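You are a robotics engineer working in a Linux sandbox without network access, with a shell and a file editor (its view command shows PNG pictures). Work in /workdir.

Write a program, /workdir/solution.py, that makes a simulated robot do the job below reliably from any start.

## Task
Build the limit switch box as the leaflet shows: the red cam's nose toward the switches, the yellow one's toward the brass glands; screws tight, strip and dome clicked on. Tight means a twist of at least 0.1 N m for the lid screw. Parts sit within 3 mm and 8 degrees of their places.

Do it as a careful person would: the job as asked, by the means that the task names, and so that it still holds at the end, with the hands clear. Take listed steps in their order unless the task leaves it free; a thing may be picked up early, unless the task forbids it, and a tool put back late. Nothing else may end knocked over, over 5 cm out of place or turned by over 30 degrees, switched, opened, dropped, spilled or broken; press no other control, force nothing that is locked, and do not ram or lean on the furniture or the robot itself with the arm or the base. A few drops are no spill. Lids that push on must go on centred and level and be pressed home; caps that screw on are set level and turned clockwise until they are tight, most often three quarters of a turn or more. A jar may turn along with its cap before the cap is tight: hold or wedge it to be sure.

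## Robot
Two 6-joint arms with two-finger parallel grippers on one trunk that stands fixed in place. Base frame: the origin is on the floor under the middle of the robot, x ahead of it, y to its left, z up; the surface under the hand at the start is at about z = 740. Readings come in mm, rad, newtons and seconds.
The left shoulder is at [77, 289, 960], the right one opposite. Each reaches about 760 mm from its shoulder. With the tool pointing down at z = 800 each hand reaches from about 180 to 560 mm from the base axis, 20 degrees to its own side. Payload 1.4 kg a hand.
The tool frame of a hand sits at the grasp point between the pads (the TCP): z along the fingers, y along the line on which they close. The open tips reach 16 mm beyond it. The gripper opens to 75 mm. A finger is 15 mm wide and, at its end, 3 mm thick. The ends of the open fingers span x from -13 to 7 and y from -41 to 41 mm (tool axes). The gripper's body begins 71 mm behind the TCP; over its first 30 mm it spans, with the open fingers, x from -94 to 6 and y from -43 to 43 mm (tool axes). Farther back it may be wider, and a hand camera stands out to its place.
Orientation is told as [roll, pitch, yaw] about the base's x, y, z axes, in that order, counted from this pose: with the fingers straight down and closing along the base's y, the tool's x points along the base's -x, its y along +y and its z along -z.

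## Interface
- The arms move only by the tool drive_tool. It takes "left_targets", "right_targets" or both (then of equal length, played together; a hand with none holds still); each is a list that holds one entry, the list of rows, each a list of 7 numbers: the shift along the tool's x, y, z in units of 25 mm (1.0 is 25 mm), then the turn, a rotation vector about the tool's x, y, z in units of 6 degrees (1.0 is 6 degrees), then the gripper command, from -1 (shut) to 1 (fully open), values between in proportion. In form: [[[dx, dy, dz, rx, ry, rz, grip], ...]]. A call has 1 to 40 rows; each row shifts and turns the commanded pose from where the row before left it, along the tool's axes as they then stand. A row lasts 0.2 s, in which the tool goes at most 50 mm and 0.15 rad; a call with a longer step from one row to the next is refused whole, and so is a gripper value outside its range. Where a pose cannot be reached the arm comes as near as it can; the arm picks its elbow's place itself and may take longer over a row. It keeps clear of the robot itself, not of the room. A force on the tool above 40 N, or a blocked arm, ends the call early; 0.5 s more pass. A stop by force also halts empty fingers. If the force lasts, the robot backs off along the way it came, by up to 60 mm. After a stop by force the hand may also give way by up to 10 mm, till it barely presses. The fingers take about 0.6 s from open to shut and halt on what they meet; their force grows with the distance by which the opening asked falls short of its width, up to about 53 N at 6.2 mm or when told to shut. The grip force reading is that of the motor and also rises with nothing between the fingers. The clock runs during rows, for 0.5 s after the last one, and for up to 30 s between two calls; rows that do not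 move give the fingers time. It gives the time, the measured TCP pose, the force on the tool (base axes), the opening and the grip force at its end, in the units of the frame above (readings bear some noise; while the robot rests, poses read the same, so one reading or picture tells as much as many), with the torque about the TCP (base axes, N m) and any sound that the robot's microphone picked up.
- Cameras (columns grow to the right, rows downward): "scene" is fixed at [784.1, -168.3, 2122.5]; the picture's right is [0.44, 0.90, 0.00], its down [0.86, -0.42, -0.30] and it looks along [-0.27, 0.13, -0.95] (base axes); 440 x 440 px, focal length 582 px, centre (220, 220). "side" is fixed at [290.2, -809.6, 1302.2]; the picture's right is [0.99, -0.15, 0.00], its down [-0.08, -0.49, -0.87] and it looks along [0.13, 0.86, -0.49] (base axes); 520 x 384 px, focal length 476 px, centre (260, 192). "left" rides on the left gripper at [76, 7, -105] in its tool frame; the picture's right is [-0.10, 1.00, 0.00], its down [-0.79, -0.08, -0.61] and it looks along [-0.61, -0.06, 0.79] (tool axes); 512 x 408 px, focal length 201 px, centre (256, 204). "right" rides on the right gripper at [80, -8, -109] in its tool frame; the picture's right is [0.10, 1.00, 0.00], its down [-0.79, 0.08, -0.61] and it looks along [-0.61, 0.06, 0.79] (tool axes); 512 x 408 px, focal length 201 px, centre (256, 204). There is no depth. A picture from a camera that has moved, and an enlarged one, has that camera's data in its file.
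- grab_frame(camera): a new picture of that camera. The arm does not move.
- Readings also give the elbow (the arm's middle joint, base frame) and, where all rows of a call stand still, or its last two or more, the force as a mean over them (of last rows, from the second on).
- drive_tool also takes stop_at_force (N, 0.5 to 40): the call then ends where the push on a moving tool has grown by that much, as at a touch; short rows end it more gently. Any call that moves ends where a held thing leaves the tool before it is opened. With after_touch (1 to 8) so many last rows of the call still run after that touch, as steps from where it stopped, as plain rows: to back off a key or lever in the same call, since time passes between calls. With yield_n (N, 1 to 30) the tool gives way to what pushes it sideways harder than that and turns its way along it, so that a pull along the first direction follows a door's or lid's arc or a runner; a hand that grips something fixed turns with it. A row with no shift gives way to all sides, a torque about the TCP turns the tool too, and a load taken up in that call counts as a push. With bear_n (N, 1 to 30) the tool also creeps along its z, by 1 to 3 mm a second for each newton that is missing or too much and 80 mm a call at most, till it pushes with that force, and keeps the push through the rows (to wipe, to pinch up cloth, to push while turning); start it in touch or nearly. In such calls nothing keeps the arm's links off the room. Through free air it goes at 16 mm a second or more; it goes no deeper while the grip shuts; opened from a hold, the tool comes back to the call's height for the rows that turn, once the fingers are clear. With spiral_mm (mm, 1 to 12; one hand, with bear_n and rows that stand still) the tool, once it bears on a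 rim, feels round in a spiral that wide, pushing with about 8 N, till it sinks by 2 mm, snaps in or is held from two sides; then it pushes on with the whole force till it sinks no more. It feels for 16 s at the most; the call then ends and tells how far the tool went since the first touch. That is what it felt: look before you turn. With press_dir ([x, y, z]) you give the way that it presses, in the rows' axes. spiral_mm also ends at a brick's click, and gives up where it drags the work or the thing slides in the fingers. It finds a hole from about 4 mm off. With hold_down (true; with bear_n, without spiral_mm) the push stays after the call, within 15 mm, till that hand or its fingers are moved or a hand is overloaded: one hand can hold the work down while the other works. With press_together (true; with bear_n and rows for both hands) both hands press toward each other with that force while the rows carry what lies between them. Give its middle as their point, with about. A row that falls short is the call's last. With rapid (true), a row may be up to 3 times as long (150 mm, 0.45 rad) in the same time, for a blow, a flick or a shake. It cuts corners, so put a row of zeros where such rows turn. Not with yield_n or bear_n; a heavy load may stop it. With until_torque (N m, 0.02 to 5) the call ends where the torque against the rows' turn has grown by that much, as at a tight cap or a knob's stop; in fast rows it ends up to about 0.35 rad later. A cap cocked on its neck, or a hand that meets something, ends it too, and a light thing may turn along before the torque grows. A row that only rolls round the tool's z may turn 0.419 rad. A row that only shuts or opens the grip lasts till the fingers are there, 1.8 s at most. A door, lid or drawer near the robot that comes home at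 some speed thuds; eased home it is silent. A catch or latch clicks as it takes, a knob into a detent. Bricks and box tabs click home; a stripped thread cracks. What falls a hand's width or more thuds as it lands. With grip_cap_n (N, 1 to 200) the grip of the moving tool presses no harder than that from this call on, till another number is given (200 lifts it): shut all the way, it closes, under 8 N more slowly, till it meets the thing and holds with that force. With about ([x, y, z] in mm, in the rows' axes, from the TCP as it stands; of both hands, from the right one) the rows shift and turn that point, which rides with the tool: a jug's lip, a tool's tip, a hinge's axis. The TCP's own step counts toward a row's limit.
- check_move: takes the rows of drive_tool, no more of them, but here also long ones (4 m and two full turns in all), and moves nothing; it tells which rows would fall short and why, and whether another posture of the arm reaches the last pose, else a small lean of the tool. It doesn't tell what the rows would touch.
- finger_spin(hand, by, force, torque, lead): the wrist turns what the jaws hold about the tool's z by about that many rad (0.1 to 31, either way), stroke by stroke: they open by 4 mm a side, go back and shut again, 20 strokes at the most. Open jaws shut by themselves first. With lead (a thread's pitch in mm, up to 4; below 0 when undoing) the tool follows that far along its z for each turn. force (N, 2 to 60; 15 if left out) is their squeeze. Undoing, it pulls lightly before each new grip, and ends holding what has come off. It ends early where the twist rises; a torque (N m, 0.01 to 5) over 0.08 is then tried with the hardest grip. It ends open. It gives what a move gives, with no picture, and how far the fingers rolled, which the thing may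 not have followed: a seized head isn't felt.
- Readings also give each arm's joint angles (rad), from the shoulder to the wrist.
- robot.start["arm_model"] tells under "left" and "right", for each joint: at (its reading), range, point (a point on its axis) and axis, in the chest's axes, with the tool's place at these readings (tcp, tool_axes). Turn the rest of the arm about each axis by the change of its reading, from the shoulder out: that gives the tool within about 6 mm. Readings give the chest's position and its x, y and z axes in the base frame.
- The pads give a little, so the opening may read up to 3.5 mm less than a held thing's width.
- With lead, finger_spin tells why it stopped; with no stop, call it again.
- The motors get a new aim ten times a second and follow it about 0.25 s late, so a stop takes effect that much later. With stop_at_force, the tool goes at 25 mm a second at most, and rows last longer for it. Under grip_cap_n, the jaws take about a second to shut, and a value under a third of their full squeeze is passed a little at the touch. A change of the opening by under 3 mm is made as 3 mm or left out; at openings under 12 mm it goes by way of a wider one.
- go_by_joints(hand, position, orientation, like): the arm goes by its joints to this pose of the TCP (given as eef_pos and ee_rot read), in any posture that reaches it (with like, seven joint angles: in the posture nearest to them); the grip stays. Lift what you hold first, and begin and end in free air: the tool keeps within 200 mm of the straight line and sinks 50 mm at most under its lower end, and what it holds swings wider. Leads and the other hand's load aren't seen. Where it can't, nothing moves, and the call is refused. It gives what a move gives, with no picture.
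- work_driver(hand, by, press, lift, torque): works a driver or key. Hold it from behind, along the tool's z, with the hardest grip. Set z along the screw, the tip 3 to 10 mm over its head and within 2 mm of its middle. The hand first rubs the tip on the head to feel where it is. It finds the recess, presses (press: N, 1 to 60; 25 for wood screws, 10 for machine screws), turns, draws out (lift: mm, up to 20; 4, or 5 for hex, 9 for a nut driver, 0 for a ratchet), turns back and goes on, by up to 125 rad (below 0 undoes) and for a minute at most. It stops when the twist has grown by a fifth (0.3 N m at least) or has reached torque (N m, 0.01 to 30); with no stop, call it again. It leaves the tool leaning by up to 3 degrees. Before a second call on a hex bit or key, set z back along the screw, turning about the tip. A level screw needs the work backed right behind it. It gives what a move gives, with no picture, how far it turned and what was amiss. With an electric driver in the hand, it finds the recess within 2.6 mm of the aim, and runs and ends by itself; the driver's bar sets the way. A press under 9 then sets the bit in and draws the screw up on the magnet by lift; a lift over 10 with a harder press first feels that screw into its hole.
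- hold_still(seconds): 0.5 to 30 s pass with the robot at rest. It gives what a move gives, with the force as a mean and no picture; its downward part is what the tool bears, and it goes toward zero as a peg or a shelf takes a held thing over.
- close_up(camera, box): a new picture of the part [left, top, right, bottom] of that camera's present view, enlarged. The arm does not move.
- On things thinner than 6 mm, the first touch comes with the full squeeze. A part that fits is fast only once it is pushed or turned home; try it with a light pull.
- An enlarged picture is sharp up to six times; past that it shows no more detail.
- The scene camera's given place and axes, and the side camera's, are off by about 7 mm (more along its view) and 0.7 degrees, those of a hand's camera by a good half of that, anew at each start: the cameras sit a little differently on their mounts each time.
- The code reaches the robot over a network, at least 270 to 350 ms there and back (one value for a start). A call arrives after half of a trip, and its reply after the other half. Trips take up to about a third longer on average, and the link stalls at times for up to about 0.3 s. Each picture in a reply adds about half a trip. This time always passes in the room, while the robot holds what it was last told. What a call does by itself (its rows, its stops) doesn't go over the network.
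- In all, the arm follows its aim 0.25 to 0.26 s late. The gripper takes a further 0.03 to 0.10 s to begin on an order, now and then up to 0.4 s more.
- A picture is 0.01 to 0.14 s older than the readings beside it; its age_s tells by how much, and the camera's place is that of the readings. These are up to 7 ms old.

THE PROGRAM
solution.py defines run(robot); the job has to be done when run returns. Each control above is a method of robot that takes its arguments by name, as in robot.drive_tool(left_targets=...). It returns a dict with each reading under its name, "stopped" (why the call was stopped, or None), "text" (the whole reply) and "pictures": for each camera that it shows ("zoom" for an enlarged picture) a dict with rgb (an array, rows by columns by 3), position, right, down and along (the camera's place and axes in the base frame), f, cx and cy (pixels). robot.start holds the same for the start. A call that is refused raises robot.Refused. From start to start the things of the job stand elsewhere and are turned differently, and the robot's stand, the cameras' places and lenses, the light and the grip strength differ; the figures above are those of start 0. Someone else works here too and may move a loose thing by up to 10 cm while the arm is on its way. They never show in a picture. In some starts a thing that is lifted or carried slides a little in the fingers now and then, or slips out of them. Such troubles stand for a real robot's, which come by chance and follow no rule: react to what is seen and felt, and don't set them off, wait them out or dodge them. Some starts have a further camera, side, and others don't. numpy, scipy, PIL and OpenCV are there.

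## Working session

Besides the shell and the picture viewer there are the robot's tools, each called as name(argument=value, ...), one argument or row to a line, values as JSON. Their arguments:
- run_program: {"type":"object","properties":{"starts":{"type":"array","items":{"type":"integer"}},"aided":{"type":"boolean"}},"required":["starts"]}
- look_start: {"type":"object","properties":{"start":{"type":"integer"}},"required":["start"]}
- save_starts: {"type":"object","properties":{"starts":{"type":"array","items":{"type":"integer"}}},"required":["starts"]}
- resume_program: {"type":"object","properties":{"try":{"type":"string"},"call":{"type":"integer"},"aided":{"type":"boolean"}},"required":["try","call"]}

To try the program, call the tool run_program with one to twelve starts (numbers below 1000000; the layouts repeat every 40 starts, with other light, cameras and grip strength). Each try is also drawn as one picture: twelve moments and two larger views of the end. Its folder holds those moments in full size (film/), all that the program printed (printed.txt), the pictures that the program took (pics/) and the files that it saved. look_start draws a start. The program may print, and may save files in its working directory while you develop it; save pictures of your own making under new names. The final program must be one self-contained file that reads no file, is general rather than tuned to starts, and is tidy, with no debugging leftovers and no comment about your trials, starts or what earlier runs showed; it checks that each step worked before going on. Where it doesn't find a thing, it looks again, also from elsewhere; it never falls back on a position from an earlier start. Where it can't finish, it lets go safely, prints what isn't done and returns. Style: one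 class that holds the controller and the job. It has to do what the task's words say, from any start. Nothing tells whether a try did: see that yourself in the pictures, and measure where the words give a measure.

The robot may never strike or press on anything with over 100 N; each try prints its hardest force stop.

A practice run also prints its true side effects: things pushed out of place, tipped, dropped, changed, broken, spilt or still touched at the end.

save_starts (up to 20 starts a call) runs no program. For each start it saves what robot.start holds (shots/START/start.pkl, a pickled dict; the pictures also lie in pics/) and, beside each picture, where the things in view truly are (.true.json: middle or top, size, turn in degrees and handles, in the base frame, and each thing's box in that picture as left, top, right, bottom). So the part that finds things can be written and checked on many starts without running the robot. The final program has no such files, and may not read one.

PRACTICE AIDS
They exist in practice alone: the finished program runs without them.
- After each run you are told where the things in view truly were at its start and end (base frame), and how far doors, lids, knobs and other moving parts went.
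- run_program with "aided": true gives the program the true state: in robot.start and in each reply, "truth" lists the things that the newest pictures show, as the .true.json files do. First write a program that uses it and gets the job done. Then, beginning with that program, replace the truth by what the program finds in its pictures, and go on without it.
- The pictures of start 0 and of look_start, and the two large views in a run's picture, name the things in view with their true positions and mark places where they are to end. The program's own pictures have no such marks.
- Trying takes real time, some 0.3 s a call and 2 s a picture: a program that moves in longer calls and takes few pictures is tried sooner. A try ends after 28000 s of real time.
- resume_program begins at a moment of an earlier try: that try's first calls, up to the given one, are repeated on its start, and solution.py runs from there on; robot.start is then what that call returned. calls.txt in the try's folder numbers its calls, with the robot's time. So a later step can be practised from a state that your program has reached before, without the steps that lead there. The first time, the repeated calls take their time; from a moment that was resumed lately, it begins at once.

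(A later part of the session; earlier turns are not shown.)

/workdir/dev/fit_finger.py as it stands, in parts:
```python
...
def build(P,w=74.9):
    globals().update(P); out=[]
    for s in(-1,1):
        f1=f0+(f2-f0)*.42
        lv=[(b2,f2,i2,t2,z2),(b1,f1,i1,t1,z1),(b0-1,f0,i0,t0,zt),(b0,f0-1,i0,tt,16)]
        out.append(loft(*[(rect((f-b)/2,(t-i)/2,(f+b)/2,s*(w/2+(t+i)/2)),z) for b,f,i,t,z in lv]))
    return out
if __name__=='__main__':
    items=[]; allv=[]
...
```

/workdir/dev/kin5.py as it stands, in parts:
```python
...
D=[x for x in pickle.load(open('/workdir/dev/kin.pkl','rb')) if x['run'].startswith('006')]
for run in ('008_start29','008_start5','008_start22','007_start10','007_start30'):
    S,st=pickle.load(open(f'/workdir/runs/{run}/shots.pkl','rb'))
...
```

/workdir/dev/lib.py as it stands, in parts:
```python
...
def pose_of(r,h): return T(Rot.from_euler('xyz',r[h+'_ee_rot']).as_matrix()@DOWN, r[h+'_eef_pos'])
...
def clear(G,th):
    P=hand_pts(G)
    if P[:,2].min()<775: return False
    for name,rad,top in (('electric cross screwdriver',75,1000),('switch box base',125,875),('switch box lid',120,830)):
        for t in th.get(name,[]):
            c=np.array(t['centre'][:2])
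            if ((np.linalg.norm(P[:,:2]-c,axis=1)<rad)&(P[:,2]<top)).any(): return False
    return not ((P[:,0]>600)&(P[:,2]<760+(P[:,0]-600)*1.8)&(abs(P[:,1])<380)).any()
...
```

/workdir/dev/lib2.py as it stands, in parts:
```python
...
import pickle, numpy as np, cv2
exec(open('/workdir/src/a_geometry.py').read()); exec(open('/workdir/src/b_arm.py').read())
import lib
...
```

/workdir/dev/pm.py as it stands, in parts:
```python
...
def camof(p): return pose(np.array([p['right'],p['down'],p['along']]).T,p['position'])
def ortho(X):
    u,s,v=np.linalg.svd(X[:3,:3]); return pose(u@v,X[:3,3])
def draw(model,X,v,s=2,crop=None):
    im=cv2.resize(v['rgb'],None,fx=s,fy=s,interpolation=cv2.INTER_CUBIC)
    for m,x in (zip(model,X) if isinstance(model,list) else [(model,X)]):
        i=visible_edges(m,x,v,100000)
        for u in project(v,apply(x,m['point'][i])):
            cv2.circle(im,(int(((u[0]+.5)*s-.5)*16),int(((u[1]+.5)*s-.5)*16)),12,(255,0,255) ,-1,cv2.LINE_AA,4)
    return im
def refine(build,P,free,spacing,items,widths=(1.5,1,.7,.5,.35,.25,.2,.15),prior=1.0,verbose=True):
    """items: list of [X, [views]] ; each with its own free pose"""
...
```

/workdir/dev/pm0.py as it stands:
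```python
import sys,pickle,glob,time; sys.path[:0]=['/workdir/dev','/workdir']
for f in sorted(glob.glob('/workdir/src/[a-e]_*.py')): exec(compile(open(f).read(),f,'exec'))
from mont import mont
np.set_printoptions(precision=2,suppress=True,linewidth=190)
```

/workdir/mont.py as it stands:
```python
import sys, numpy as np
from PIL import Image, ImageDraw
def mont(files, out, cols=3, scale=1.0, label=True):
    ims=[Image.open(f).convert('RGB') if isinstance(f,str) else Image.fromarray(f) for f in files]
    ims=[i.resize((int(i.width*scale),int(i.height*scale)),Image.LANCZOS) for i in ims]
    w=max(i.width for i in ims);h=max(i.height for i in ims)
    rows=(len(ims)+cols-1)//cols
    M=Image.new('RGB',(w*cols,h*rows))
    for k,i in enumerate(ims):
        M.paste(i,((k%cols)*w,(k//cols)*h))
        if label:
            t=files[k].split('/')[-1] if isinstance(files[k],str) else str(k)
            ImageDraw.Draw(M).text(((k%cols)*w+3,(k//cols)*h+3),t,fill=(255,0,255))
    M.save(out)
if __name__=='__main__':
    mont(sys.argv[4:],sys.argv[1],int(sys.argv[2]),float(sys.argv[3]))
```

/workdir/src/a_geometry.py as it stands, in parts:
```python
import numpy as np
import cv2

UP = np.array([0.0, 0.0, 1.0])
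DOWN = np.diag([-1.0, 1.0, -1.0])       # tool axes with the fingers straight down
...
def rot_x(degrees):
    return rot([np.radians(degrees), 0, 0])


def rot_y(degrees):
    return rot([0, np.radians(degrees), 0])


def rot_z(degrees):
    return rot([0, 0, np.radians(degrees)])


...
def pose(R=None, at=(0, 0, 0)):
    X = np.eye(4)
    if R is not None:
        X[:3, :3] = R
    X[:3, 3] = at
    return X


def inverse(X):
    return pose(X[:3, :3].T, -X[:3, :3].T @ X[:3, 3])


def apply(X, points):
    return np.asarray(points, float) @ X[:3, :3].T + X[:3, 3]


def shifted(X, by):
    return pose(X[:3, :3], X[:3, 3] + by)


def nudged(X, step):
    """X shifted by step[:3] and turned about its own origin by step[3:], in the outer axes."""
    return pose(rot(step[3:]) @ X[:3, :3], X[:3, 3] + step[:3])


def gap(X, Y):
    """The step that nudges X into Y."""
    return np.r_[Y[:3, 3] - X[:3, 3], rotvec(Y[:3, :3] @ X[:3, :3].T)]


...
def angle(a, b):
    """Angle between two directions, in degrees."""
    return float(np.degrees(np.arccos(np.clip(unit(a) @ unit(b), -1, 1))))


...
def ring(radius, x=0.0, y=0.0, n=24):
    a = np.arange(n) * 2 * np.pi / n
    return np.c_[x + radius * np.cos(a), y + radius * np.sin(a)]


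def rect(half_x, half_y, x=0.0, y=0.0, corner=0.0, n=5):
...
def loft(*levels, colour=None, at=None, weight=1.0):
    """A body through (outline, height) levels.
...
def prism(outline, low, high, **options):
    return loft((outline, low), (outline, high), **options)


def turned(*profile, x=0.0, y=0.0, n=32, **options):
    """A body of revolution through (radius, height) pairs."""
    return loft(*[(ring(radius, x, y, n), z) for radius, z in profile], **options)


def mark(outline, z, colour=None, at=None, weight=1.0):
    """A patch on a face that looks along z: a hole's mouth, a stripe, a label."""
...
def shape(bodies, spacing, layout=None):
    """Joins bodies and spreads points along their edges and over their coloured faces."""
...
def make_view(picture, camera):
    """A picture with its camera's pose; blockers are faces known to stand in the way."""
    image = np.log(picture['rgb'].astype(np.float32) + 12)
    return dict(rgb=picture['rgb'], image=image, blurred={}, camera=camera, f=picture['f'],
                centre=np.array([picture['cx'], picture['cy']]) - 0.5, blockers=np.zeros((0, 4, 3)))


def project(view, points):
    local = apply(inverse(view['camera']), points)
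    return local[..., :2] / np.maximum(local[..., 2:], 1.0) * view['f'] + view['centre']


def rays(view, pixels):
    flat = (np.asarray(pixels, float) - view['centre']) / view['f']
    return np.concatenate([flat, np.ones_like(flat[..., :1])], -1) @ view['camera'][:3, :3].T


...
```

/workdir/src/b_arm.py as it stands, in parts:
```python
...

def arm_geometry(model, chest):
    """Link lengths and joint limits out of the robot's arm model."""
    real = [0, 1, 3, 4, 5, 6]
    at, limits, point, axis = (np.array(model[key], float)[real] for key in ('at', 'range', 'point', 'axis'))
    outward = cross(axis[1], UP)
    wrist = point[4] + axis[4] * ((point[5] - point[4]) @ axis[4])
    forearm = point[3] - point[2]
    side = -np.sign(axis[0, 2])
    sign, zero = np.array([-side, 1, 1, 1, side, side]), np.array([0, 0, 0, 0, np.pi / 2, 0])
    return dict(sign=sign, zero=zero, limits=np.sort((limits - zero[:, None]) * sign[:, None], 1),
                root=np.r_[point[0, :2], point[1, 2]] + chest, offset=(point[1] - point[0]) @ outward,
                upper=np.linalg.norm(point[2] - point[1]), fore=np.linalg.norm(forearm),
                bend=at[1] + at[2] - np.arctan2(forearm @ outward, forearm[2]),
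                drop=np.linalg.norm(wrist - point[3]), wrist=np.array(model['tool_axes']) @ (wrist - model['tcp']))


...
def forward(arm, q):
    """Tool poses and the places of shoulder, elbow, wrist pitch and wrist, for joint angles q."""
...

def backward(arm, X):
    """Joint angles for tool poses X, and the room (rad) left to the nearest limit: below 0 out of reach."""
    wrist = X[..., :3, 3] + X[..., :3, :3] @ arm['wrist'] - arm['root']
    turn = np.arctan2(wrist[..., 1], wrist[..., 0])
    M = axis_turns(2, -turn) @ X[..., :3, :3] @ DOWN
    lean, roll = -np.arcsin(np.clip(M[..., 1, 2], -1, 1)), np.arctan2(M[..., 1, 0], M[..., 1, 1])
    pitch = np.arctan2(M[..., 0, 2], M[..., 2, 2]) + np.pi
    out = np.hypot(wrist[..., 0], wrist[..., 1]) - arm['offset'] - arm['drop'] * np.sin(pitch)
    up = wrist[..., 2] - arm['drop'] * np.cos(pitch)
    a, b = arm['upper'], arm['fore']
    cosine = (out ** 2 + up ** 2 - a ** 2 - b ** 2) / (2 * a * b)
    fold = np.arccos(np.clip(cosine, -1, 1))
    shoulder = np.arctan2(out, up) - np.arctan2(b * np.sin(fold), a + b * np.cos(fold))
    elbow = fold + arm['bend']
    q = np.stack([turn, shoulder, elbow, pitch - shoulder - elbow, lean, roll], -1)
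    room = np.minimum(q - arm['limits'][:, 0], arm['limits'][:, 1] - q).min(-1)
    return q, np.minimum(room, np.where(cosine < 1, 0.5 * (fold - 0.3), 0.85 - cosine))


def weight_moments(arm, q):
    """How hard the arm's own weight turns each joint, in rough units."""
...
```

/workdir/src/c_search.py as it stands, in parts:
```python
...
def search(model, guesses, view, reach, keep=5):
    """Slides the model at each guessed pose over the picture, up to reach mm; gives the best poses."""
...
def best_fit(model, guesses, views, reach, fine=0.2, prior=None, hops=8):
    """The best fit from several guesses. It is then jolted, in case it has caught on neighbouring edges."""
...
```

View /tmp/a.png

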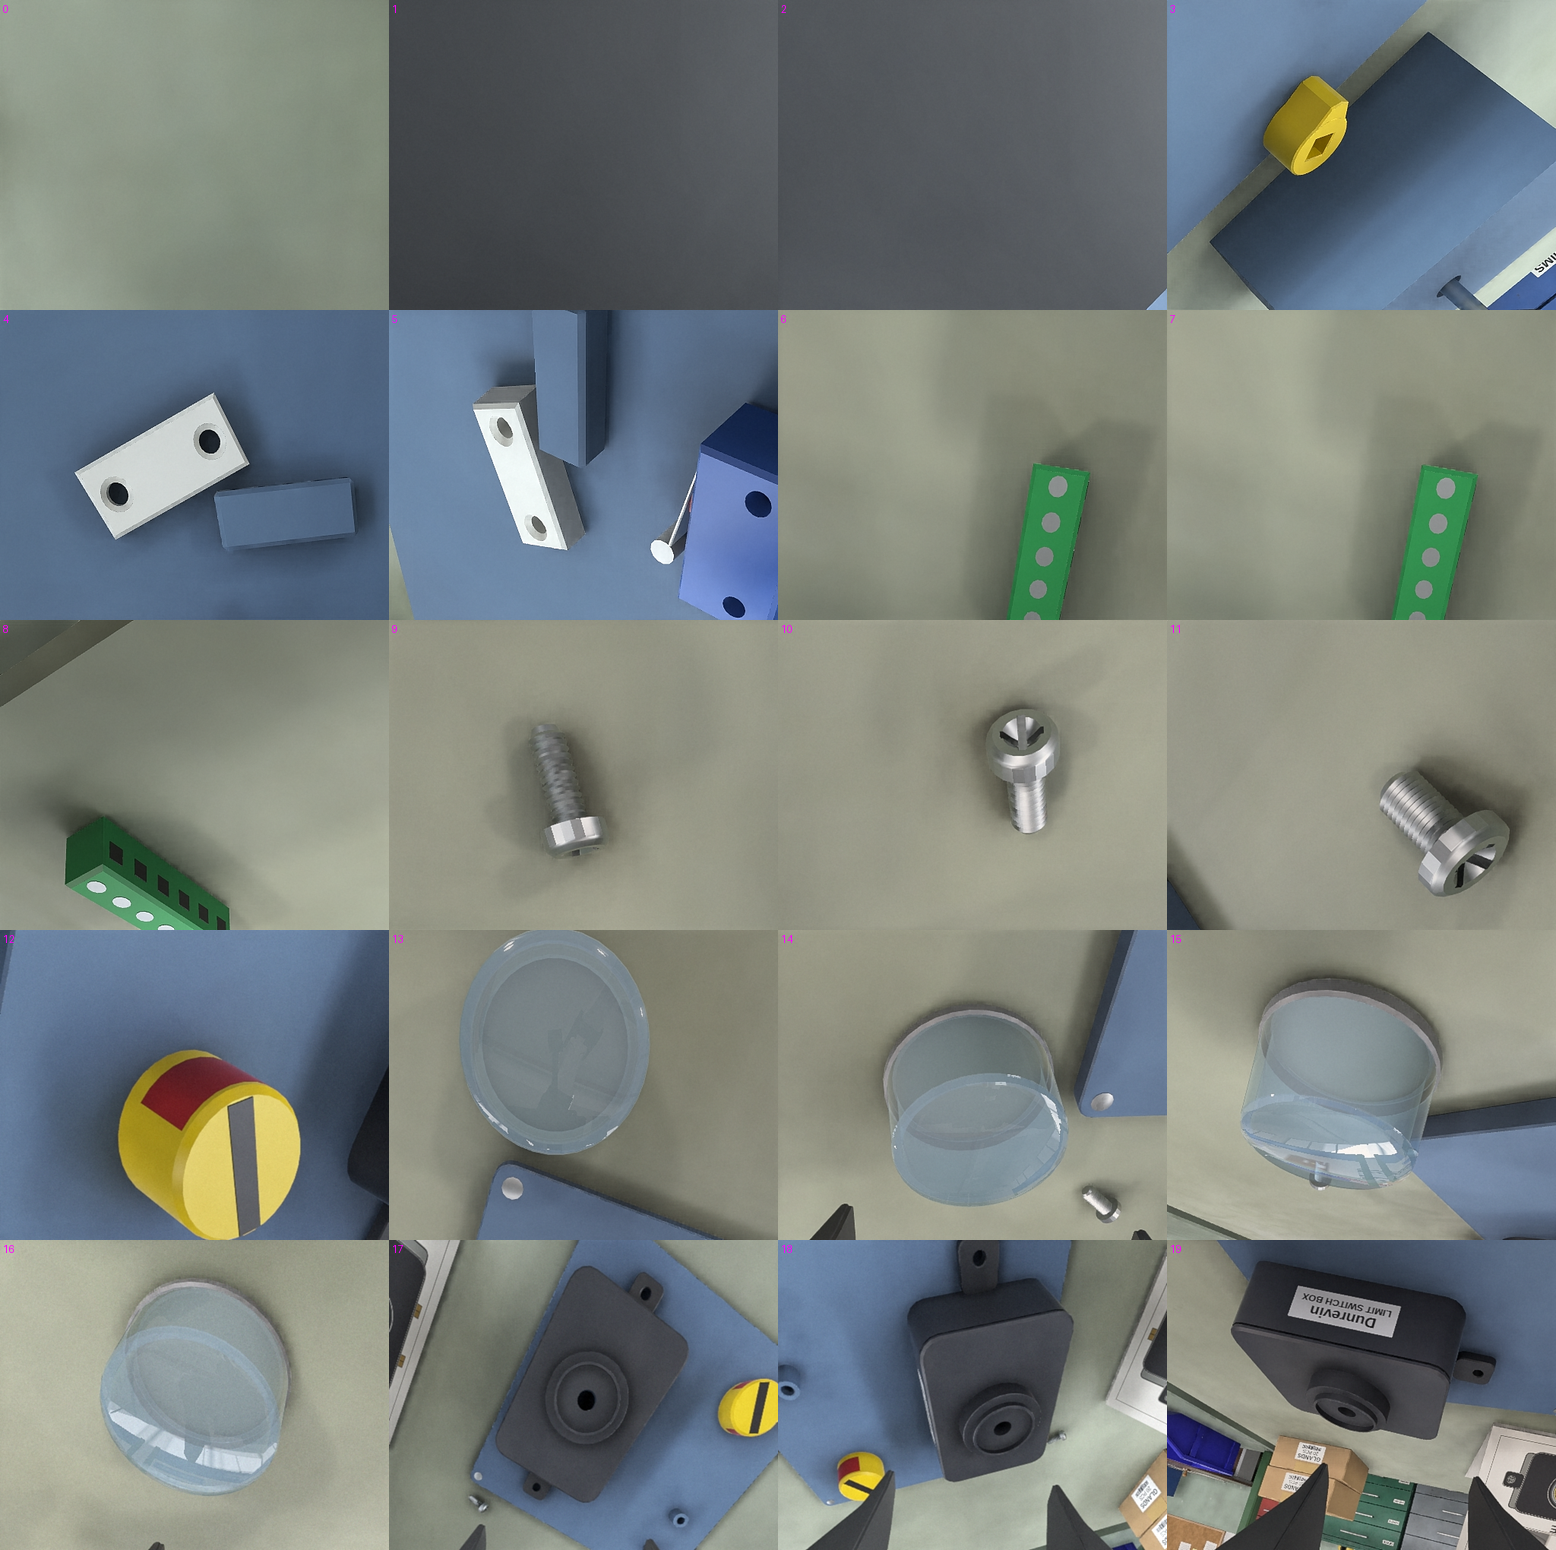

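```bash
cd /workdir; export OMP_NUM_THREADS=1 OPENBLAS_NUM_THREADS=1; cat >> src/b_arm.py <<'EOF'


def joint_errors(arm, q):
    """True joint angles less read ones: an offset, and a sag under the arm's weight."""
    return np.radians(arm['errors'][0] + arm['errors'][1] * weight_moments(arm, q))


def true_pose(arm, read):
    q = backward(arm, read)[0]
    return forward(arm, q + joint_errors(arm, q))[0]


def motor_joints(arm, X):
    """The angles that the motors read when the tool truly is at X, and the room left to their limits."""
    true, room = backward(arm, X, limited=False)
    q = true - joint_errors(arm, true - joint_errors(arm, true))
    return q, np.minimum(np.minimum(room, joint_room(arm, q)), 0.5 * (q[..., 2] - arm['bend'] - 0.3))


def calibrate(arms, sightings, base):
    """Finds each arm's joint errors, and the base's pose, from sightings of the standing base.

    A sighting is a hand, its read pose, and the base's pose in the frame of its fingers.
    """
    hands = list(arms)
    middle = pose(at=[0, 0, 50])

    def misses(values):
        for k, hand in enumerate(hands):
            arms[hand]['errors'] = values[12 * k:12 * k + 12].reshape(2, 6)
        B = nudged(base, np.r_[values[-4:-1], 0, 0, np.radians(values[-1])])
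        rows = []
        for hand in hands:
            own = [sighting[1:] for sighting in sightings if sighting[0] == hand]
            if own:
                read, seen = np.array(own).transpose(1, 0, 2, 3)
                rows += [gap(B @ middle, X) * [1, 1, 1, 230, 230, 230] for X in true_pose(arms[hand], read) @ seen @ middle]
        return B, np.array(rows)

    usual = np.r_[np.tile(np.r_[np.zeros(6), USUAL_SAG], len(hands)), np.zeros(4)]
    spread_ = np.r_[np.tile([1.5, 2, 2, 3, 3, 3, 1, .06, .1, .3, .3, .4], len(hands)), 50, 50, 0.5, 10]
    fit = least_squares(lambda values: np.r_[misses(values)[1].ravel(), 0.8 * (values - usual) / spread_],
                        usual, loss='soft_l1', f_scale=1.2)
    return misses(fit.x)
EOF
python3 - <<'EOF'
s=open('/workdir/src/b_arm.py').read()
s=s.replace("def backward(arm, X):","""def joint_room(arm, q):
    return np.minimum(q - arm['limits'][:, 0], arm['limits'][:, 1] - q).min(-1)


def backward(arm, X, limited=True):""").replace("""    room = np.minimum(q - arm['limits'][:, 0], arm['limits'][:, 1] - q).min(-1)
    return q, np.minimum(room, np.where(cosine < 1, 0.5 * (fold - 0.3), 0.85 - cosine))""","""    room = np.where(cosine < 1, 0.5 * (fold - 0.3), 0.85 - cosine)
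    return q, np.minimum(room, joint_room(arm, q)) if limited else room""")
s=s.replace("""    return dict(sign=sign, zero=zero, limits""","""    return dict(errors=np.array([np.zeros(6), USUAL_SAG]), limits""").replace("def arm_geometry","USUAL_SAG = np.array([0, 0.05, 0.1, 0.3, 0.2, 0.3])     # degrees per unit of weight moment\n\n\ndef arm_geometry")
s=s.replace("limits=np.sort((limits - zero[:, None]) * sign[:, None], 1),","sign=sign, zero=zero,\n                limits=np.sort((limits - zero[:, None]) * sign[:, None], 1),")
open('/workdir/src/b_arm.py','w').write(s)
s=open('/workdir/src/a_geometry.py').read().replace("import cv2\n","import cv2\nfrom scipy.optimize import least_squares\n",1); open('/workdir/src/a_geometry.py','w').write(s)
EOF
cd dev; cat > cal.py <<'EOF'
from pm import *
import lib, fit_finger
FP=pickle.load(open('finger_P.pkl','rb')); D=pickle.load(open('kin5.pkl','rb')); OUT={}
for run in('006_start7','006_start35','008_start29','008_start5','008_start22'):
    S,st=pickle.load(open(f'/workdir/runs/{run}/shots.pkl','rb')); mount={}
    arms={h:arm_geometry(st['arm_model'][h],np.array(st['chest position'])) for h in('left','right')}
    for p in S:
        h=p['cam']
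        if p['tag'].startswith('finger') and p['tag']!='fingerfull' and p['read'][h+'_grip_width']>70:
            v=make_view(p,ortho(inverse(lib.pose_of(p['read'],h))@camof(p)))
            X=best_fit(shape(fit_finger.build(FP),.7),[shifted(pose(),d) for d in 6*np.vstack([np.eye(3),-np.eye(3)])],[v],8,.2,(pose(),np.diag([.02]*3+[3e4]*3)))[0]
            mount[h]=inverse(X)@v['camera']
    si=[(x['cam'],lib.pose_of(x['read'],x['cam']),mount[x['cam']]@inverse(x['C'])@x['X']) for x in D if x['run']==run and x['fit'][1]>.5]
    si.sort(key=lambda s:s[0])
    t=[t for t in st['truth'] if t['name']=='switch box base'][0]
    R=rot_z(t['yaw']); B0=pose(R,np.array([*t['centre'][:2],740])+R@[0,2.5,0]); t0=time.time()
    B,r=calibrate(arms,si,B0)
    print(run,len(si),'base err',gap(B0,B)*[1,1,1,57,57,57],'med',np.median(np.abs(r),0),'max',np.abs(r).max(0),round(time.time()-t0,1))
    for h in arms: print('   ',arms[h]['errors'].ravel())
    for n,p in enumerate(S):
        if p['cam'] in arms: OUT[run,n]=true_pose(arms[p['cam']],lib.pose_of(p['read'],p['cam']))@mount[p['cam']]
pickle.dump(OUT,open('cams.pkl','wb'))
EOF
python3 cal.py | sed 's/  */ /g'
```

```text
006_start7 51 base err [ 1.69 -1.32 0.19 0. 0. -0.49] med [0.65 0.92 0.66 0.44 0.44 0.45] max [3.3 2.92 2.35 2.19 1.7 1.66] 0.8
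 [ 0.21 -0.47 -0.73 0.26 -0.04 2.33 0. 0.06 0.17 0.35 -0.05 0.36]
 [-0.14 -0.51 -0.49 0.23 -0.8 -1.6 0. 0.06 0.15 0.48 0.29 0.3 ]
006_start35 50 base err [ 4.42 -6.02 0.29 0. 0. -0.82] med [0.53 0.68 0.47 0.36 0.31 0.5 ] max [4.47 4.33 3.75 9.43 1.49 1.23] 0.7
 [ 0.11 -1.2 -0.32 -1.37 -1.71 1.43 0. 0.09 0.13 0.18 -0.17 0.4 ]
 [-1.04 0.04 -0.76 1.46 -1.45 -3.55 -0. 0.07 0.09 0.65 -0.12 0.26]
008_start29 24 base err [-13.34 4.86 1.49 0. 0. 0.38] med [0.75 0.67 0.75 0.67 0.52 0.63] max [2.11 2.89 2.51 1.73 1.76 3.41] 0.6
 [ 0.83 -0.05 -0.14 3.83 0.03 -1.63 -0. 0.04 0.14 0.41 -0.05 0.29]
 [ 0.56 -0.74 0.04 2.41 0.15 0.58 0. 0.1 0.12 0.19 0.43 0.37]
008_start5 21 base err [-15.33 2.2 0.36 0. 0. 0.67] med [0.97 0.67 0.45 0.72 0.55 0.27] max [7.02 2.77 2.58 2.33 1.48 1.2 ] 0.8
 [ 0.52 0.49 -0.32 5.56 -0.74 -5.24 0. 0.06 0.06 0.15 0.18 0.4 ]
 [-0.57 0.34 -0.63 4. 1.75 1.23 -0. 0.03 0.11 0.39 0.43 0.24]
008_start22 22 base err [-7.32 -4.47 -0.15 0. 0. -0.27] med [0.59 0.49 0.56 0.76 0.45 0.59] max [1.59 1.73 2.3 2.17 1.78 2.03] 0.7
 [-1.08 0.42 -0.53 1.13 1.68 -1.67 0. 0.01 0.07 0.36 -0.06 0.35]
 [-0.05 0.77 -0.74 2.47 -1.64 2.78 0. 0. 0.1 0.61 0.1 0.29]
```

```bash
cd /workdir/dev; export OMP_NUM_THREADS=1 OPENBLAS_NUM_THREADS=1; cat > fit_parts.py <<'EOF'
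from pm import *
def block(hx,hy,x,y,z0,z1,c,**k):
    return loft((rect(hx-c,hy-c,x,y),z0),(rect(hx,hy,x,y),z0+c),(rect(hx,hy,x,y),z1-c),(rect(hx-c,hy-c,x,y),z1),**k)
def switch(P):
    globals().update(P)
    b=[block(hx,hy,cx,0,0,h,c),turned((rr,rz0),(rr,rz1),x=rx,y=ry,n=16),prism(rect(pw,pl,px,py),pz0,pz1),
       prism(np.array([(lx0,ly0),(lx0+lt,ly0),(lx1+lt,ly1),(lx1,ly1)]),lz0,lz1)]
    b+=[prism(rect((tx1-tx0)/2,tw,(tx0+tx1)/2,s*ty),tz0,tz1) for s in(-1,0,1)]
    return b+[mark(ring(hr,0,s*hy2,16),h) for s in(-1,1)]
def spacer(P):
    globals().update(P)
    return [block(hx,hy,cx,0,0,h,c)]+[mark(ring(r,0,s*hy2,16),z) for s in(-1,1) for r,z in((r0,h),(r1,z1))]
def cam(P):
    globals().update(P)
    nose=np.array([(nx0,-ny0),(nx1,-ny1),(nx2,-ny2),(nx2,ny2),(nx1,ny1),(nx0,ny0)])
    return [turned((r-c,0),(r,c),(r,h-c),(r-c,h)),prism(nose,nz0,nz1),mark(rect(b0,b0),h),mark(rect(b1,b1),bz)]
def strip(P):
    globals().update(P)
    side=pose(rot_y(90))
    return [block(hx,hy,0,0,0,h,c)]+[mark(ring(dr,dx,k*pitch,16),dz) for k in np.arange(6)-2.5]+[mark(rect(wh,ww,-wz,k*pitch),wx,at=side) for k in np.arange(6)-2.5]
def screw(P):
    globals().update(P)
    return [turned((tr,0),(sr,tz),(sr,L),(R,L),(R,z1),(R2,z2),(R3,h),n=24),mark(ring(rr,n=16),h)]
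def drum(P):
    globals().update(P)
    b=[turned((r-c0,0),(r,c0),(r,h-c),(r-c,h),n=48),mark(rect(sl,sw),sz)]
    for s in(0,180):
        a=np.radians(np.linspace(-pa,pa,9)+s); o=np.r_[np.c_[np.cos(a),np.sin(a)]*pr,(np.c_[np.cos(a),np.sin(a)]*(pr-2))[::-1]]
        b.append(prism(o,pz0,pz1))
    return b
def dome(P):
    globals().update(P)
    return [turned((fr,0),(fr,fz),(r,fz),(r,z1),(r2,z2),(r3,h),n=48)]
def lid(P):
    globals().update(P)
    b=[loft((rect(bx,by,corner=br),0),(rect(bx,by,corner=br),h-c),(rect(bx-c,by-c,corner=br-c),h)),
       turned((R,h),(R,z1),(R1,z2),(R2,z2),(R3,z3),(R3,z4),n=48),mark(ring(hr),z4),mark(rect(lw,lh,0,lz),ly,at=pose(rot_x(90)))]
    for s in(-1,1): b+=[prism(rect((e1-60)/2,ey,s*(e1+60)/2,corner=er),e0,ez),mark(ring(sr,s*sx),ez)]
    return b
PARTS={'micro switch':(switch,dict(hx=8,hy=14,cx=2.7,h=10,c=.5,rr=2.3,rz0=2,rz1=8,rx=16,ry=9,pw=1,pl=1.8,px=11.7,py=-1.5,pz0=3.5,pz1=6.5,lx0=11,ly0=-12,lx1=14.6,ly1=7.5,lt=.5,lz0=2.5,lz1=7.5,tx0=-9.3,tx1=-5.3,tw=2.2,ty=9,tz0=4.6,tz1=5.4,hr=1.8,hy2=9.5),['hy','tx1'],.5,[4.5,0,5]),
'switch spacer':(spacer,dict(hx=6,hy=14,cx=0,h=6,c=.5,r0=2.9,r1=1.8,z1=5,hy2=9.5),['hy'],.5,[0,0,3]),
'cam':(cam,dict(r=11.5,h=16,c=.5,nx0=8,ny0=8,nx1=16,ny1=4,nx2=17.5,ny2=1,nz0=.3,nz1=15.7,b0=4.6,b1=4.2,bz=15.4),['r','nx0'],.6,[3,0,8]),
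'terminal strip':(strip,dict(hx=7,hy=24,h=16,c=.5,dr=2.2,dx=0,pitch=7.6,dz=16.1,wh=2.5,ww=2,wz=7,wx=7.1),['hy'],.6,[0,0,8]),
'lid screw':(screw,dict(tr=2,tz=1,sr=2.9,L=14,R=5.5,z1=17,R2=5,z2=18.3,R3=4,h=19,rr=3.2),['R'],.35,[0,0,9.5]),
'beacon drum':(drum,dict(r=19,h=24,c=1,c0=1,sl=17,sw=3.5,sz=24.1,pa=35,pr=19.2,pz0=5,pz1=20),['r'],.8,[0,0,12]),
'clear dome':(dome,dict(fr=24.5,fz=3,r=23.5,z1=26,r2=22,z2=29,r3=19,h=30),['fr'],.8,[0,0,15]),
'switch box lid':(lid,dict(bx=62,by=44,br=12,h=45,c=2,R=26.5,z1=55,R1=25.5,z2=57,R2=23,R3=21,z3=56,z4=52,hr=6,lw=28,lh=12,lz=22,ly=44.1,e1=87.5,ey=11,er=5,e0=0,ez=6,sr=3.3,sx=78),['sx'],1.5,[0,0,28.5])}
CAMS=pickle.load(open('/workdir/dev/cams.pkl','rb'))
def views(name):
    out=[]
    for run in('008_start29','008_start5','008_start22','007_start10','007_start30'):
        S,st=pickle.load(open(f'/workdir/runs/{run}/shots.pkl','rb'))
        for n,p in enumerate(S):
            if p['tag'].endswith(name):
                v=make_view(p,CAMS.get((run,n),ortho(camof(p)))); v['run']=run; v['cal']=(run,n) in CAMS; v['name']=p['tag']
                T=[t for t in (p['truth'] or []) if t['name']==p['tag']] or [t for t in st['truth'] if t['name']==p['tag']]
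                v['t']=min(T,key=lambda t:angle(np.array(t['centre'])-v['camera'][:3,3],rays(v,np.array([256,204.])))); out.append(v)
    return out
def guesses(name,t,mid):
    if name=='lid screw': Rs=[rot_z(a)@rot_y(78) for a in range(0,360,10)]
    else:
        Rs=[rot_z(a) for a in (range(0,360,10) if name!='clear dome' else [0])]
        if t['tilt']>5: Rs=[rot(np.radians(t['tilt'])*np.array([np.cos(a),np.sin(a),0]))@R for a in np.arange(8)*np.pi/4 for R in Rs]
    return [pose(R,t['centre']-R@mid) for R in Rs]
if __name__=='__main__':
    ims=[]
    for name in sys.argv[1:]:
        build,P,fixed,sp,mid=PARTS[name]; V=views(name); k=sp/.6
        try: P=pickle.load(open(f'P_{name}.pkl','rb'))
        except: pass
        for rep in range(2):
            M=shape(build(P),sp); F=[]
            for i,v in enumerate(V):
                G=search(M,guesses(name,v['t'],np.array(mid)),v,45,6) if rep==0 else [old[i][0]]
                F.append(best_fit(M,G,[v],3.5*k,.15*max(k,1),hops=5) if G else (pose(),0,0))
            old=F; sc=np.array([f[1] for f in F]); good=[i for i in np.argsort(-sc) if sc[i]>.72*sc.max()]
            print(name,np.sort(sc)[::-1])
            items=[[F[i][0],[V[i]]] for i in good]
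            P=refine(build,P,[x for x in P if x not in fixed],sp,items,widths=np.array([1,.7,.5,.35,.25,.18,.12])*max(k,1),prior=20,verbose=rep)
        pickle.dump(P,open(f'P_{name}.pkl','wb')); M=shape(build(P),sp); pickle.dump([(i,it[0]) for i,it in zip(good,items)],open(f'X_{name}.pkl','wb'))
        A=[];b=[]; keys=sorted({(it[1][0]['run'],it[1][0]['name']) for it in items if it[1][0]['cal']})
        for X,(v,) in items:
            if v['cal']:
                e=np.zeros((3,3*len(keys))); j=keys.index((v['run'],v['name'])); e[:,3*j:3*j+3]=-np.eye(3)
                A.append(np.c_[apply(X,mid)-v['camera'][:3,3],e]); b.append(-v['camera'][:3,3])
        A=np.vstack(A); b=np.concatenate(b); r=least_squares(lambda x:A@x-b,np.linalg.lstsq(A,b,rcond=None)[0],loss='cauchy'); print('  scale',r.x[0].round(4),'med',np.median(np.abs(r.fun)).round(2))
        for X,(v,) in items[::max(1,len(items)//3)][:3]:
            im=draw(M,X,v,2); c=project(v,apply(X,mid))*2; w=int(min(400,2.1*np.linalg.norm(M['point']-mid,axis=1).max()*v['f']/np.linalg.norm(apply(X,mid)-v['camera'][:3,3])))
            ims.append(cv2.resize(cv2.getRectSubPix(im,(2*w,2*w),tuple(map(float,c))),(390,390),interpolation=cv2.INTER_AREA))
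    mont(ims,'/tmp/a.png',4 if len(ims)>6 else 3,1)
EOF
time python3 fit_parts.py 'micro switch' 'switch spacer' cam 'terminal strip' | sed 's/  */ /g'
```

```text
micro switch [0.75 0.74 0.73 0.72 0.72 0.72 0.71 0.69 0.69 0.67 0.67 0.66 0.66 0.65 0.65 0.65 0.65 0.64 0.63 0.45 0.35 0.06 0.03 0.03 0.02]
micro switch [0.88 0.88 0.87 0.85 0.85 0.85 0.84 0.84 0.83 0.83 0.82 0.81 0.8 0.8 0.78 0.78 0.78 0.75 0.72 0.57 0.42 0.08 0.03 0.02 0.02]
{'hx': 8.02, 'hy': 14.0, 'cx': 2.17, 'h': 8.89, 'c': -0.0, 'rr': 2.24, 'rz0': 1.91, 'rz1': 6.95, 'rx': 15.3, 'ry': 8.98, 'pw': 0.92, 'pl': 2.01, 'px': 11.17, 'py': -2.01, 'pz0': 1.73, 'pz1': 6.36, 'lx0': 10.31, 'ly0': -11.98, 'lx1': 14.06, 'ly1': 7.6, 'lt': 0.17, 'lz0': 1.7, 'lz1': 6.93, 'tx0': -10.85, 'tx1': -5.3, 'tw': 2.36, 'ty': 8.96, 'tz0': 4.44, 'tz1': 4.55, 'hr': 1.76, 'hy2': 9.5}
 scale 1.0035 med 0.64
switch spacer [0.77 0.76 0.75 0.74 0.74 0.74 0.74 0.73 0.72 0.71 0.71 0.7 0.7 0.7 0.68 0.66 0.61 0.59 0.59 0.58 0.3 ]
switch spacer [0.98 0.98 0.95 0.95 0.93 0.92 0.92 0.92 0.91 0.91 0.91 0.9 0.9 0.89 0.86 0.86 0.85 0.84 0.81 0.75 0.28]
{'hx': 6.03, 'hy': 14.0, 'cx': 0.05, 'h': 4.78, 'c': -0.02, 'r0': 1.86, 'r1': 1.83, 'z1': 4.66, 'hy2': 9.49}
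 scale 0.9979 med 0.84
cam [0.73 0.73 0.72 0.72 0.71 0.7 0.7 0.7 0.7 0.69 0.68 0.68 0.66 0.65 0.64 0.63 0.62 0.62 0.61 0.59 0.58 0.58 0.57 0.17 0.16 0.04 0.02 0.02 0.02 0.01]
cam [0.85 0.82 0.82 0.77 0.76 0.75 0.75 0.75 0.75 0.74 0.74 0.73 0.73 0.73 0.71 0.71 0.69 0.68 0.68 0.66 0.66 0.63 0.57 0.33 0.32 0.04 0.02 0.02 0.02 0.01]
{'r': 11.5, 'h': 15.3, 'c': 0.02, 'nx0': 8.0, 'ny0': 7.66, 'nx1': 16.05, 'ny1': 4.05, 'nx2': 17.2, 'ny2': 0.3, 'nz0': -0.07, 'nz1': 14.81, 'b0': 4.26, 'b1': 4.25, 'bz': 15.37}
 scale 0.9799 med 0.49
terminal strip [0.58 0.57 0.55 0.54 0.54 0.53 0.51 0.49 0.47 0.47 0.46 0.45 0.44 0.44 0.43 0.4 0.33 0.31 0.26 0.22 0.11 0.04]
terminal strip [0.97 0.96 0.94 0.92 0.91 0.91 0.91 0.9 0.9 0.9 0.88 0.87 0.87 0.86 0.85 0.85 0.78 0.56 0.55 0.4 0.21 0.04]
{'hx': 7.01, 'hy': 24.0, 'h': 14.09, 'c': -0.01, 'dr': 2.37, 'dx': 0.0, 'pitch': 8.01, 'dz': 15.44, 'wh': 2.83, 'ww': 1.99, 'wz': 7.01, 'wx': 6.95}
 scale 0.9944 med 0.4
real	0m36.290s
user	0m35.424s
sys	0m0.907s
```

View /tmp/a.png

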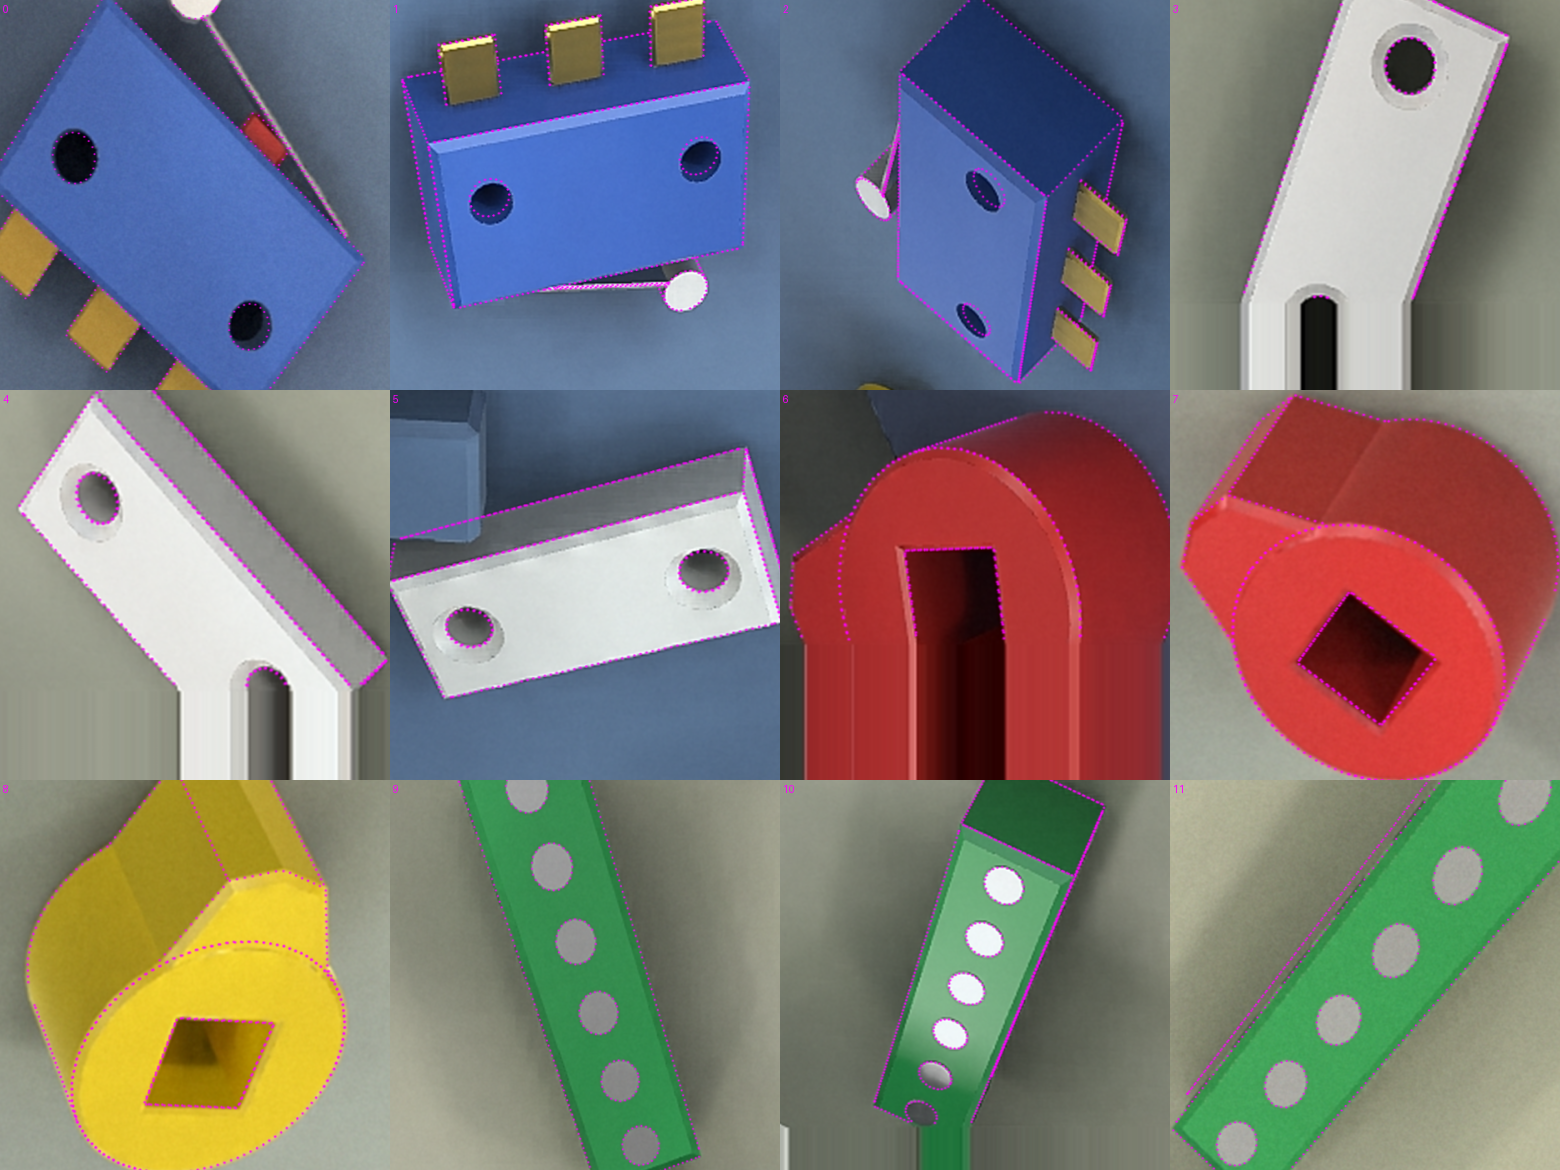

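```bash
cd /workdir/dev; export OMP_NUM_THREADS=1 OPENBLAS_NUM_THREADS=1; python3 - <<'EOF'
s=open('fit_parts.py').read()
s=s.replace("b=[block(hx,hy,cx,0,0,h,c),","b=[prism(rect(hx,hy,cx),z0,z1),").replace("dict(hx=8,hy=14,cx=2.7,h=10,c=.5,rr=2.3,rz0=2,rz1=8,rx=16,","dict(hx=8,hy=14,cx=2.2,h=10,z0=.6,z1=9.3,rr=2.3,rz0=2.5,rz1=7.5,rx=15.3,").replace("px=11.7,py=-1.5","px=11.2,py=-2").replace("lx0=11,ly0=-12,lx1=14.6","lx0=10.2,ly0=-12,lx1=14").replace("tx0=-9.3,tx1=-5.3","tx0=-10.8,tx1=-5.8").replace("['hy','tx1']","['hy','tx1','h','lt']")
s=s.replace("""    return [turned((r-c,0),(r,c),(r,h-c),(r-c,h)),prism(nose,nz0,nz1),mark(rect(b0,b0),h),mark(rect(b1,b1),bz)]""","""    return [turned((r,z0),(r,z1)),prism(nose,nz0,nz1),mark(rect(b1,b1),bz)]""").replace("dict(r=11.5,h=16,c=.5,nx0=8,ny0=8,nx1=16,ny1=4,nx2=17.5,ny2=1,nz0=.3,nz1=15.7,b0=4.6,b1=4.2,bz=15.4),['r','nx0']","dict(r=11.5,z0=.4,z1=15.6,nx0=8,ny0=7.7,nx1=16,ny1=4,nx2=17.3,ny2=.1,nz0=.5,nz1=15.2,b1=4.25,bz=15.6),['r','nx0','ny2','z1']")
s=s.replace("b=[turned((r-c0,0),(r,c0),(r,h-c),(r-c,h),n=48)","b=[turned((r,c0),(r,h-c),n=48)").replace("pz0=5,pz1=20),['r']","pz0=5,pz1=20),['r','h','sz']").replace("rr=3.2),['R']","rr=3.2),['R','h']").replace("r3=19,h=30),['fr']","r3=19,h=30),['fr']")
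open('fit_parts.py','w').write(s)
EOF
rm P_micro* P_cam*; python3 fit_parts.py 'micro switch' cam | grep -v '\[' ; time python3 fit_parts.py 'lid screw' 'beacon drum' 'clear dome' 'switch box lid' | sed 's/  */ /g'
```

```text
{'hx': 8.03, 'hy': 14.0, 'cx': 2.0, 'h': 10.0, 'z0': 0.57, 'z1': 9.46, 'rr': 2.23, 'rz0': 2.45, 'rz1': 7.52, 'rx': 15.14, 'ry': 8.98, 'pw': 0.95, 'pl': 2.03, 'px': 11.03, 'py': -2.02, 'pz0': 3.35, 'pz1': 6.91, 'lx0': 9.99, 'ly0': -12.05, 'lx1': 13.81, 'ly1': 7.22, 'lt': 0.5, 'lz0': 2.52, 'lz1': 7.38, 'tx0': -11.02, 'tx1': -5.8, 'tw': 2.36, 'ty': 8.96, 'tz0': 4.99, 'tz1': 5.11, 'hr': 1.87, 'hy2': 9.46}
  scale 1.0033 med 0.56
{'r': 11.5, 'z0': 0.47, 'z1': 15.6, 'nx0': 8.0, 'ny0': 7.6, 'nx1': 16.04, 'ny1': 4.03, 'nx2': 17.22, 'ny2': 0.1, 'nz0': 0.35, 'nz1': 15.34, 'b1': 4.25, 'bz': 15.79}
  scale 0.981 med 0.6
lid screw [0.64 0.63 0.61 0.59 0.58 0.56 0.56 0.54 0.54 0.53 0.51 0.49 0.47 0.47 0.47 0.45 0.44 0.43 0.4 0.21]
lid screw [0.76 0.75 0.71 0.68 0.67 0.67 0.67 0.66 0.65 0.62 0.59 0.59 0.54 0.54 0.52 0.47 0.47 0.46 0.4 0.19]
{'tr': 2.05, 'tz': 1.43, 'sr': 2.91, 'L': 14.91, 'R': 5.5, 'z1': 17.87, 'R2': 4.66, 'z2': 18.67, 'R3': 4.25, 'h': 19.0, 'rr': 2.91}
 scale 0.9819 med 0.25
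beacon drum [0.95 0.94 0.92 0.8 0.74 0.72 0.72 0.71 0.68 0.66 0.64 0.62 0.61 0.6 0.6 0.58 0.58 0.57 0.57 0.56 0.56 0.55 0.54 0.53 0.52]
beacon drum [0.95 0.93 0.9 0.86 0.82 0.8 0.8 0.79 0.77 0.76 0.76 0.75 0.74 0.72 0.72 0.71 0.7 0.7 0.67 0.66 0.66 0.64 0.6 0.59 0.53]
{'r': 19.0, 'h': 24.0, 'c': 1.98, 'c0': -0.03, 'sl': 17.01, 'sw': 3.45, 'sz': 24.1, 'pa': 34.89, 'pr': 19.01, 'pz0': 4.78, 'pz1': 20.58}
 scale 0.988 med 0.6
clear dome [0.57 0.49 0.49 0.47 0.46 0.45 0.45 0.45 0.45 0.45 0.44 0.43 0.43 0.42 0.42 0.42 0.42 0.41 0.4 0.39 0.39 0.38 0.36 0.36 0.36 0.35 0.35 0.34 0.33 0.31 0.29 0.16]
clear dome [0.84 0.8 0.71 0.68 0.67 0.63 0.6 0.59 0.59 0.58 0.56 0.56 0.55 0.55 0.54 0.54 0.53 0.53 0.53 0.51 0.51 0.51 0.51 0.49 0.49 0.49 0.48 0.46 0.46 0.46 0.43 0.25]
{'fr': 24.5, 'fz': 2.0, 'r': 24.41, 'z1': 25.83, 'r2': 24.34, 'z2': 28.63, 'r3': 19.0, 'h': 30.0}
 scale 0.9855 med 0.01
switch box lid [0.53 0.52 0.52 0.51 0.51 0.49 0.49 0.49 0.48 0.48 0.48 0.47 0.47 0.47 0.46 0.46 0.46 0.46 0.45 0.45 0.45 0.45 0.43 0.43 0.42 0.41 0.4 0.38]
switch box lid [0.71 0.7 0.7 0.7 0.7 0.69 0.69 0.67 0.67 0.66 0.66 0.66 0.66 0.66 0.64 0.64 0.64 0.63 0.63 0.63 0.62 0.62 0.62 0.61 0.6 0.6 0.58 0.54]
{'bx': 62.35, 'by': 44.27, 'br': 12.68, 'h': 40.39, 'c': -0.02, 'R': 26.94, 'z1': 53.07, 'R1': 23.96, 'z2': 54.85, 'R2': 23.56, 'R3': 20.37, 'z3': 52.39, 'z4': 52.77, 'hr': 5.88, 'lw': 28.37, 'lh': 10.03, 'lz': 20.88, 'ly': 44.71, 'e1': 87.87, 'ey': 10.99, 'er': 5.19, 'e0': 0.3, 'ez': 5.15, 'sr': 3.0, 'sx': 78.0}
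 scale 0.995 med 0.61
real	0m39.290s
user	0m35.765s
sys	0m3.692s
```

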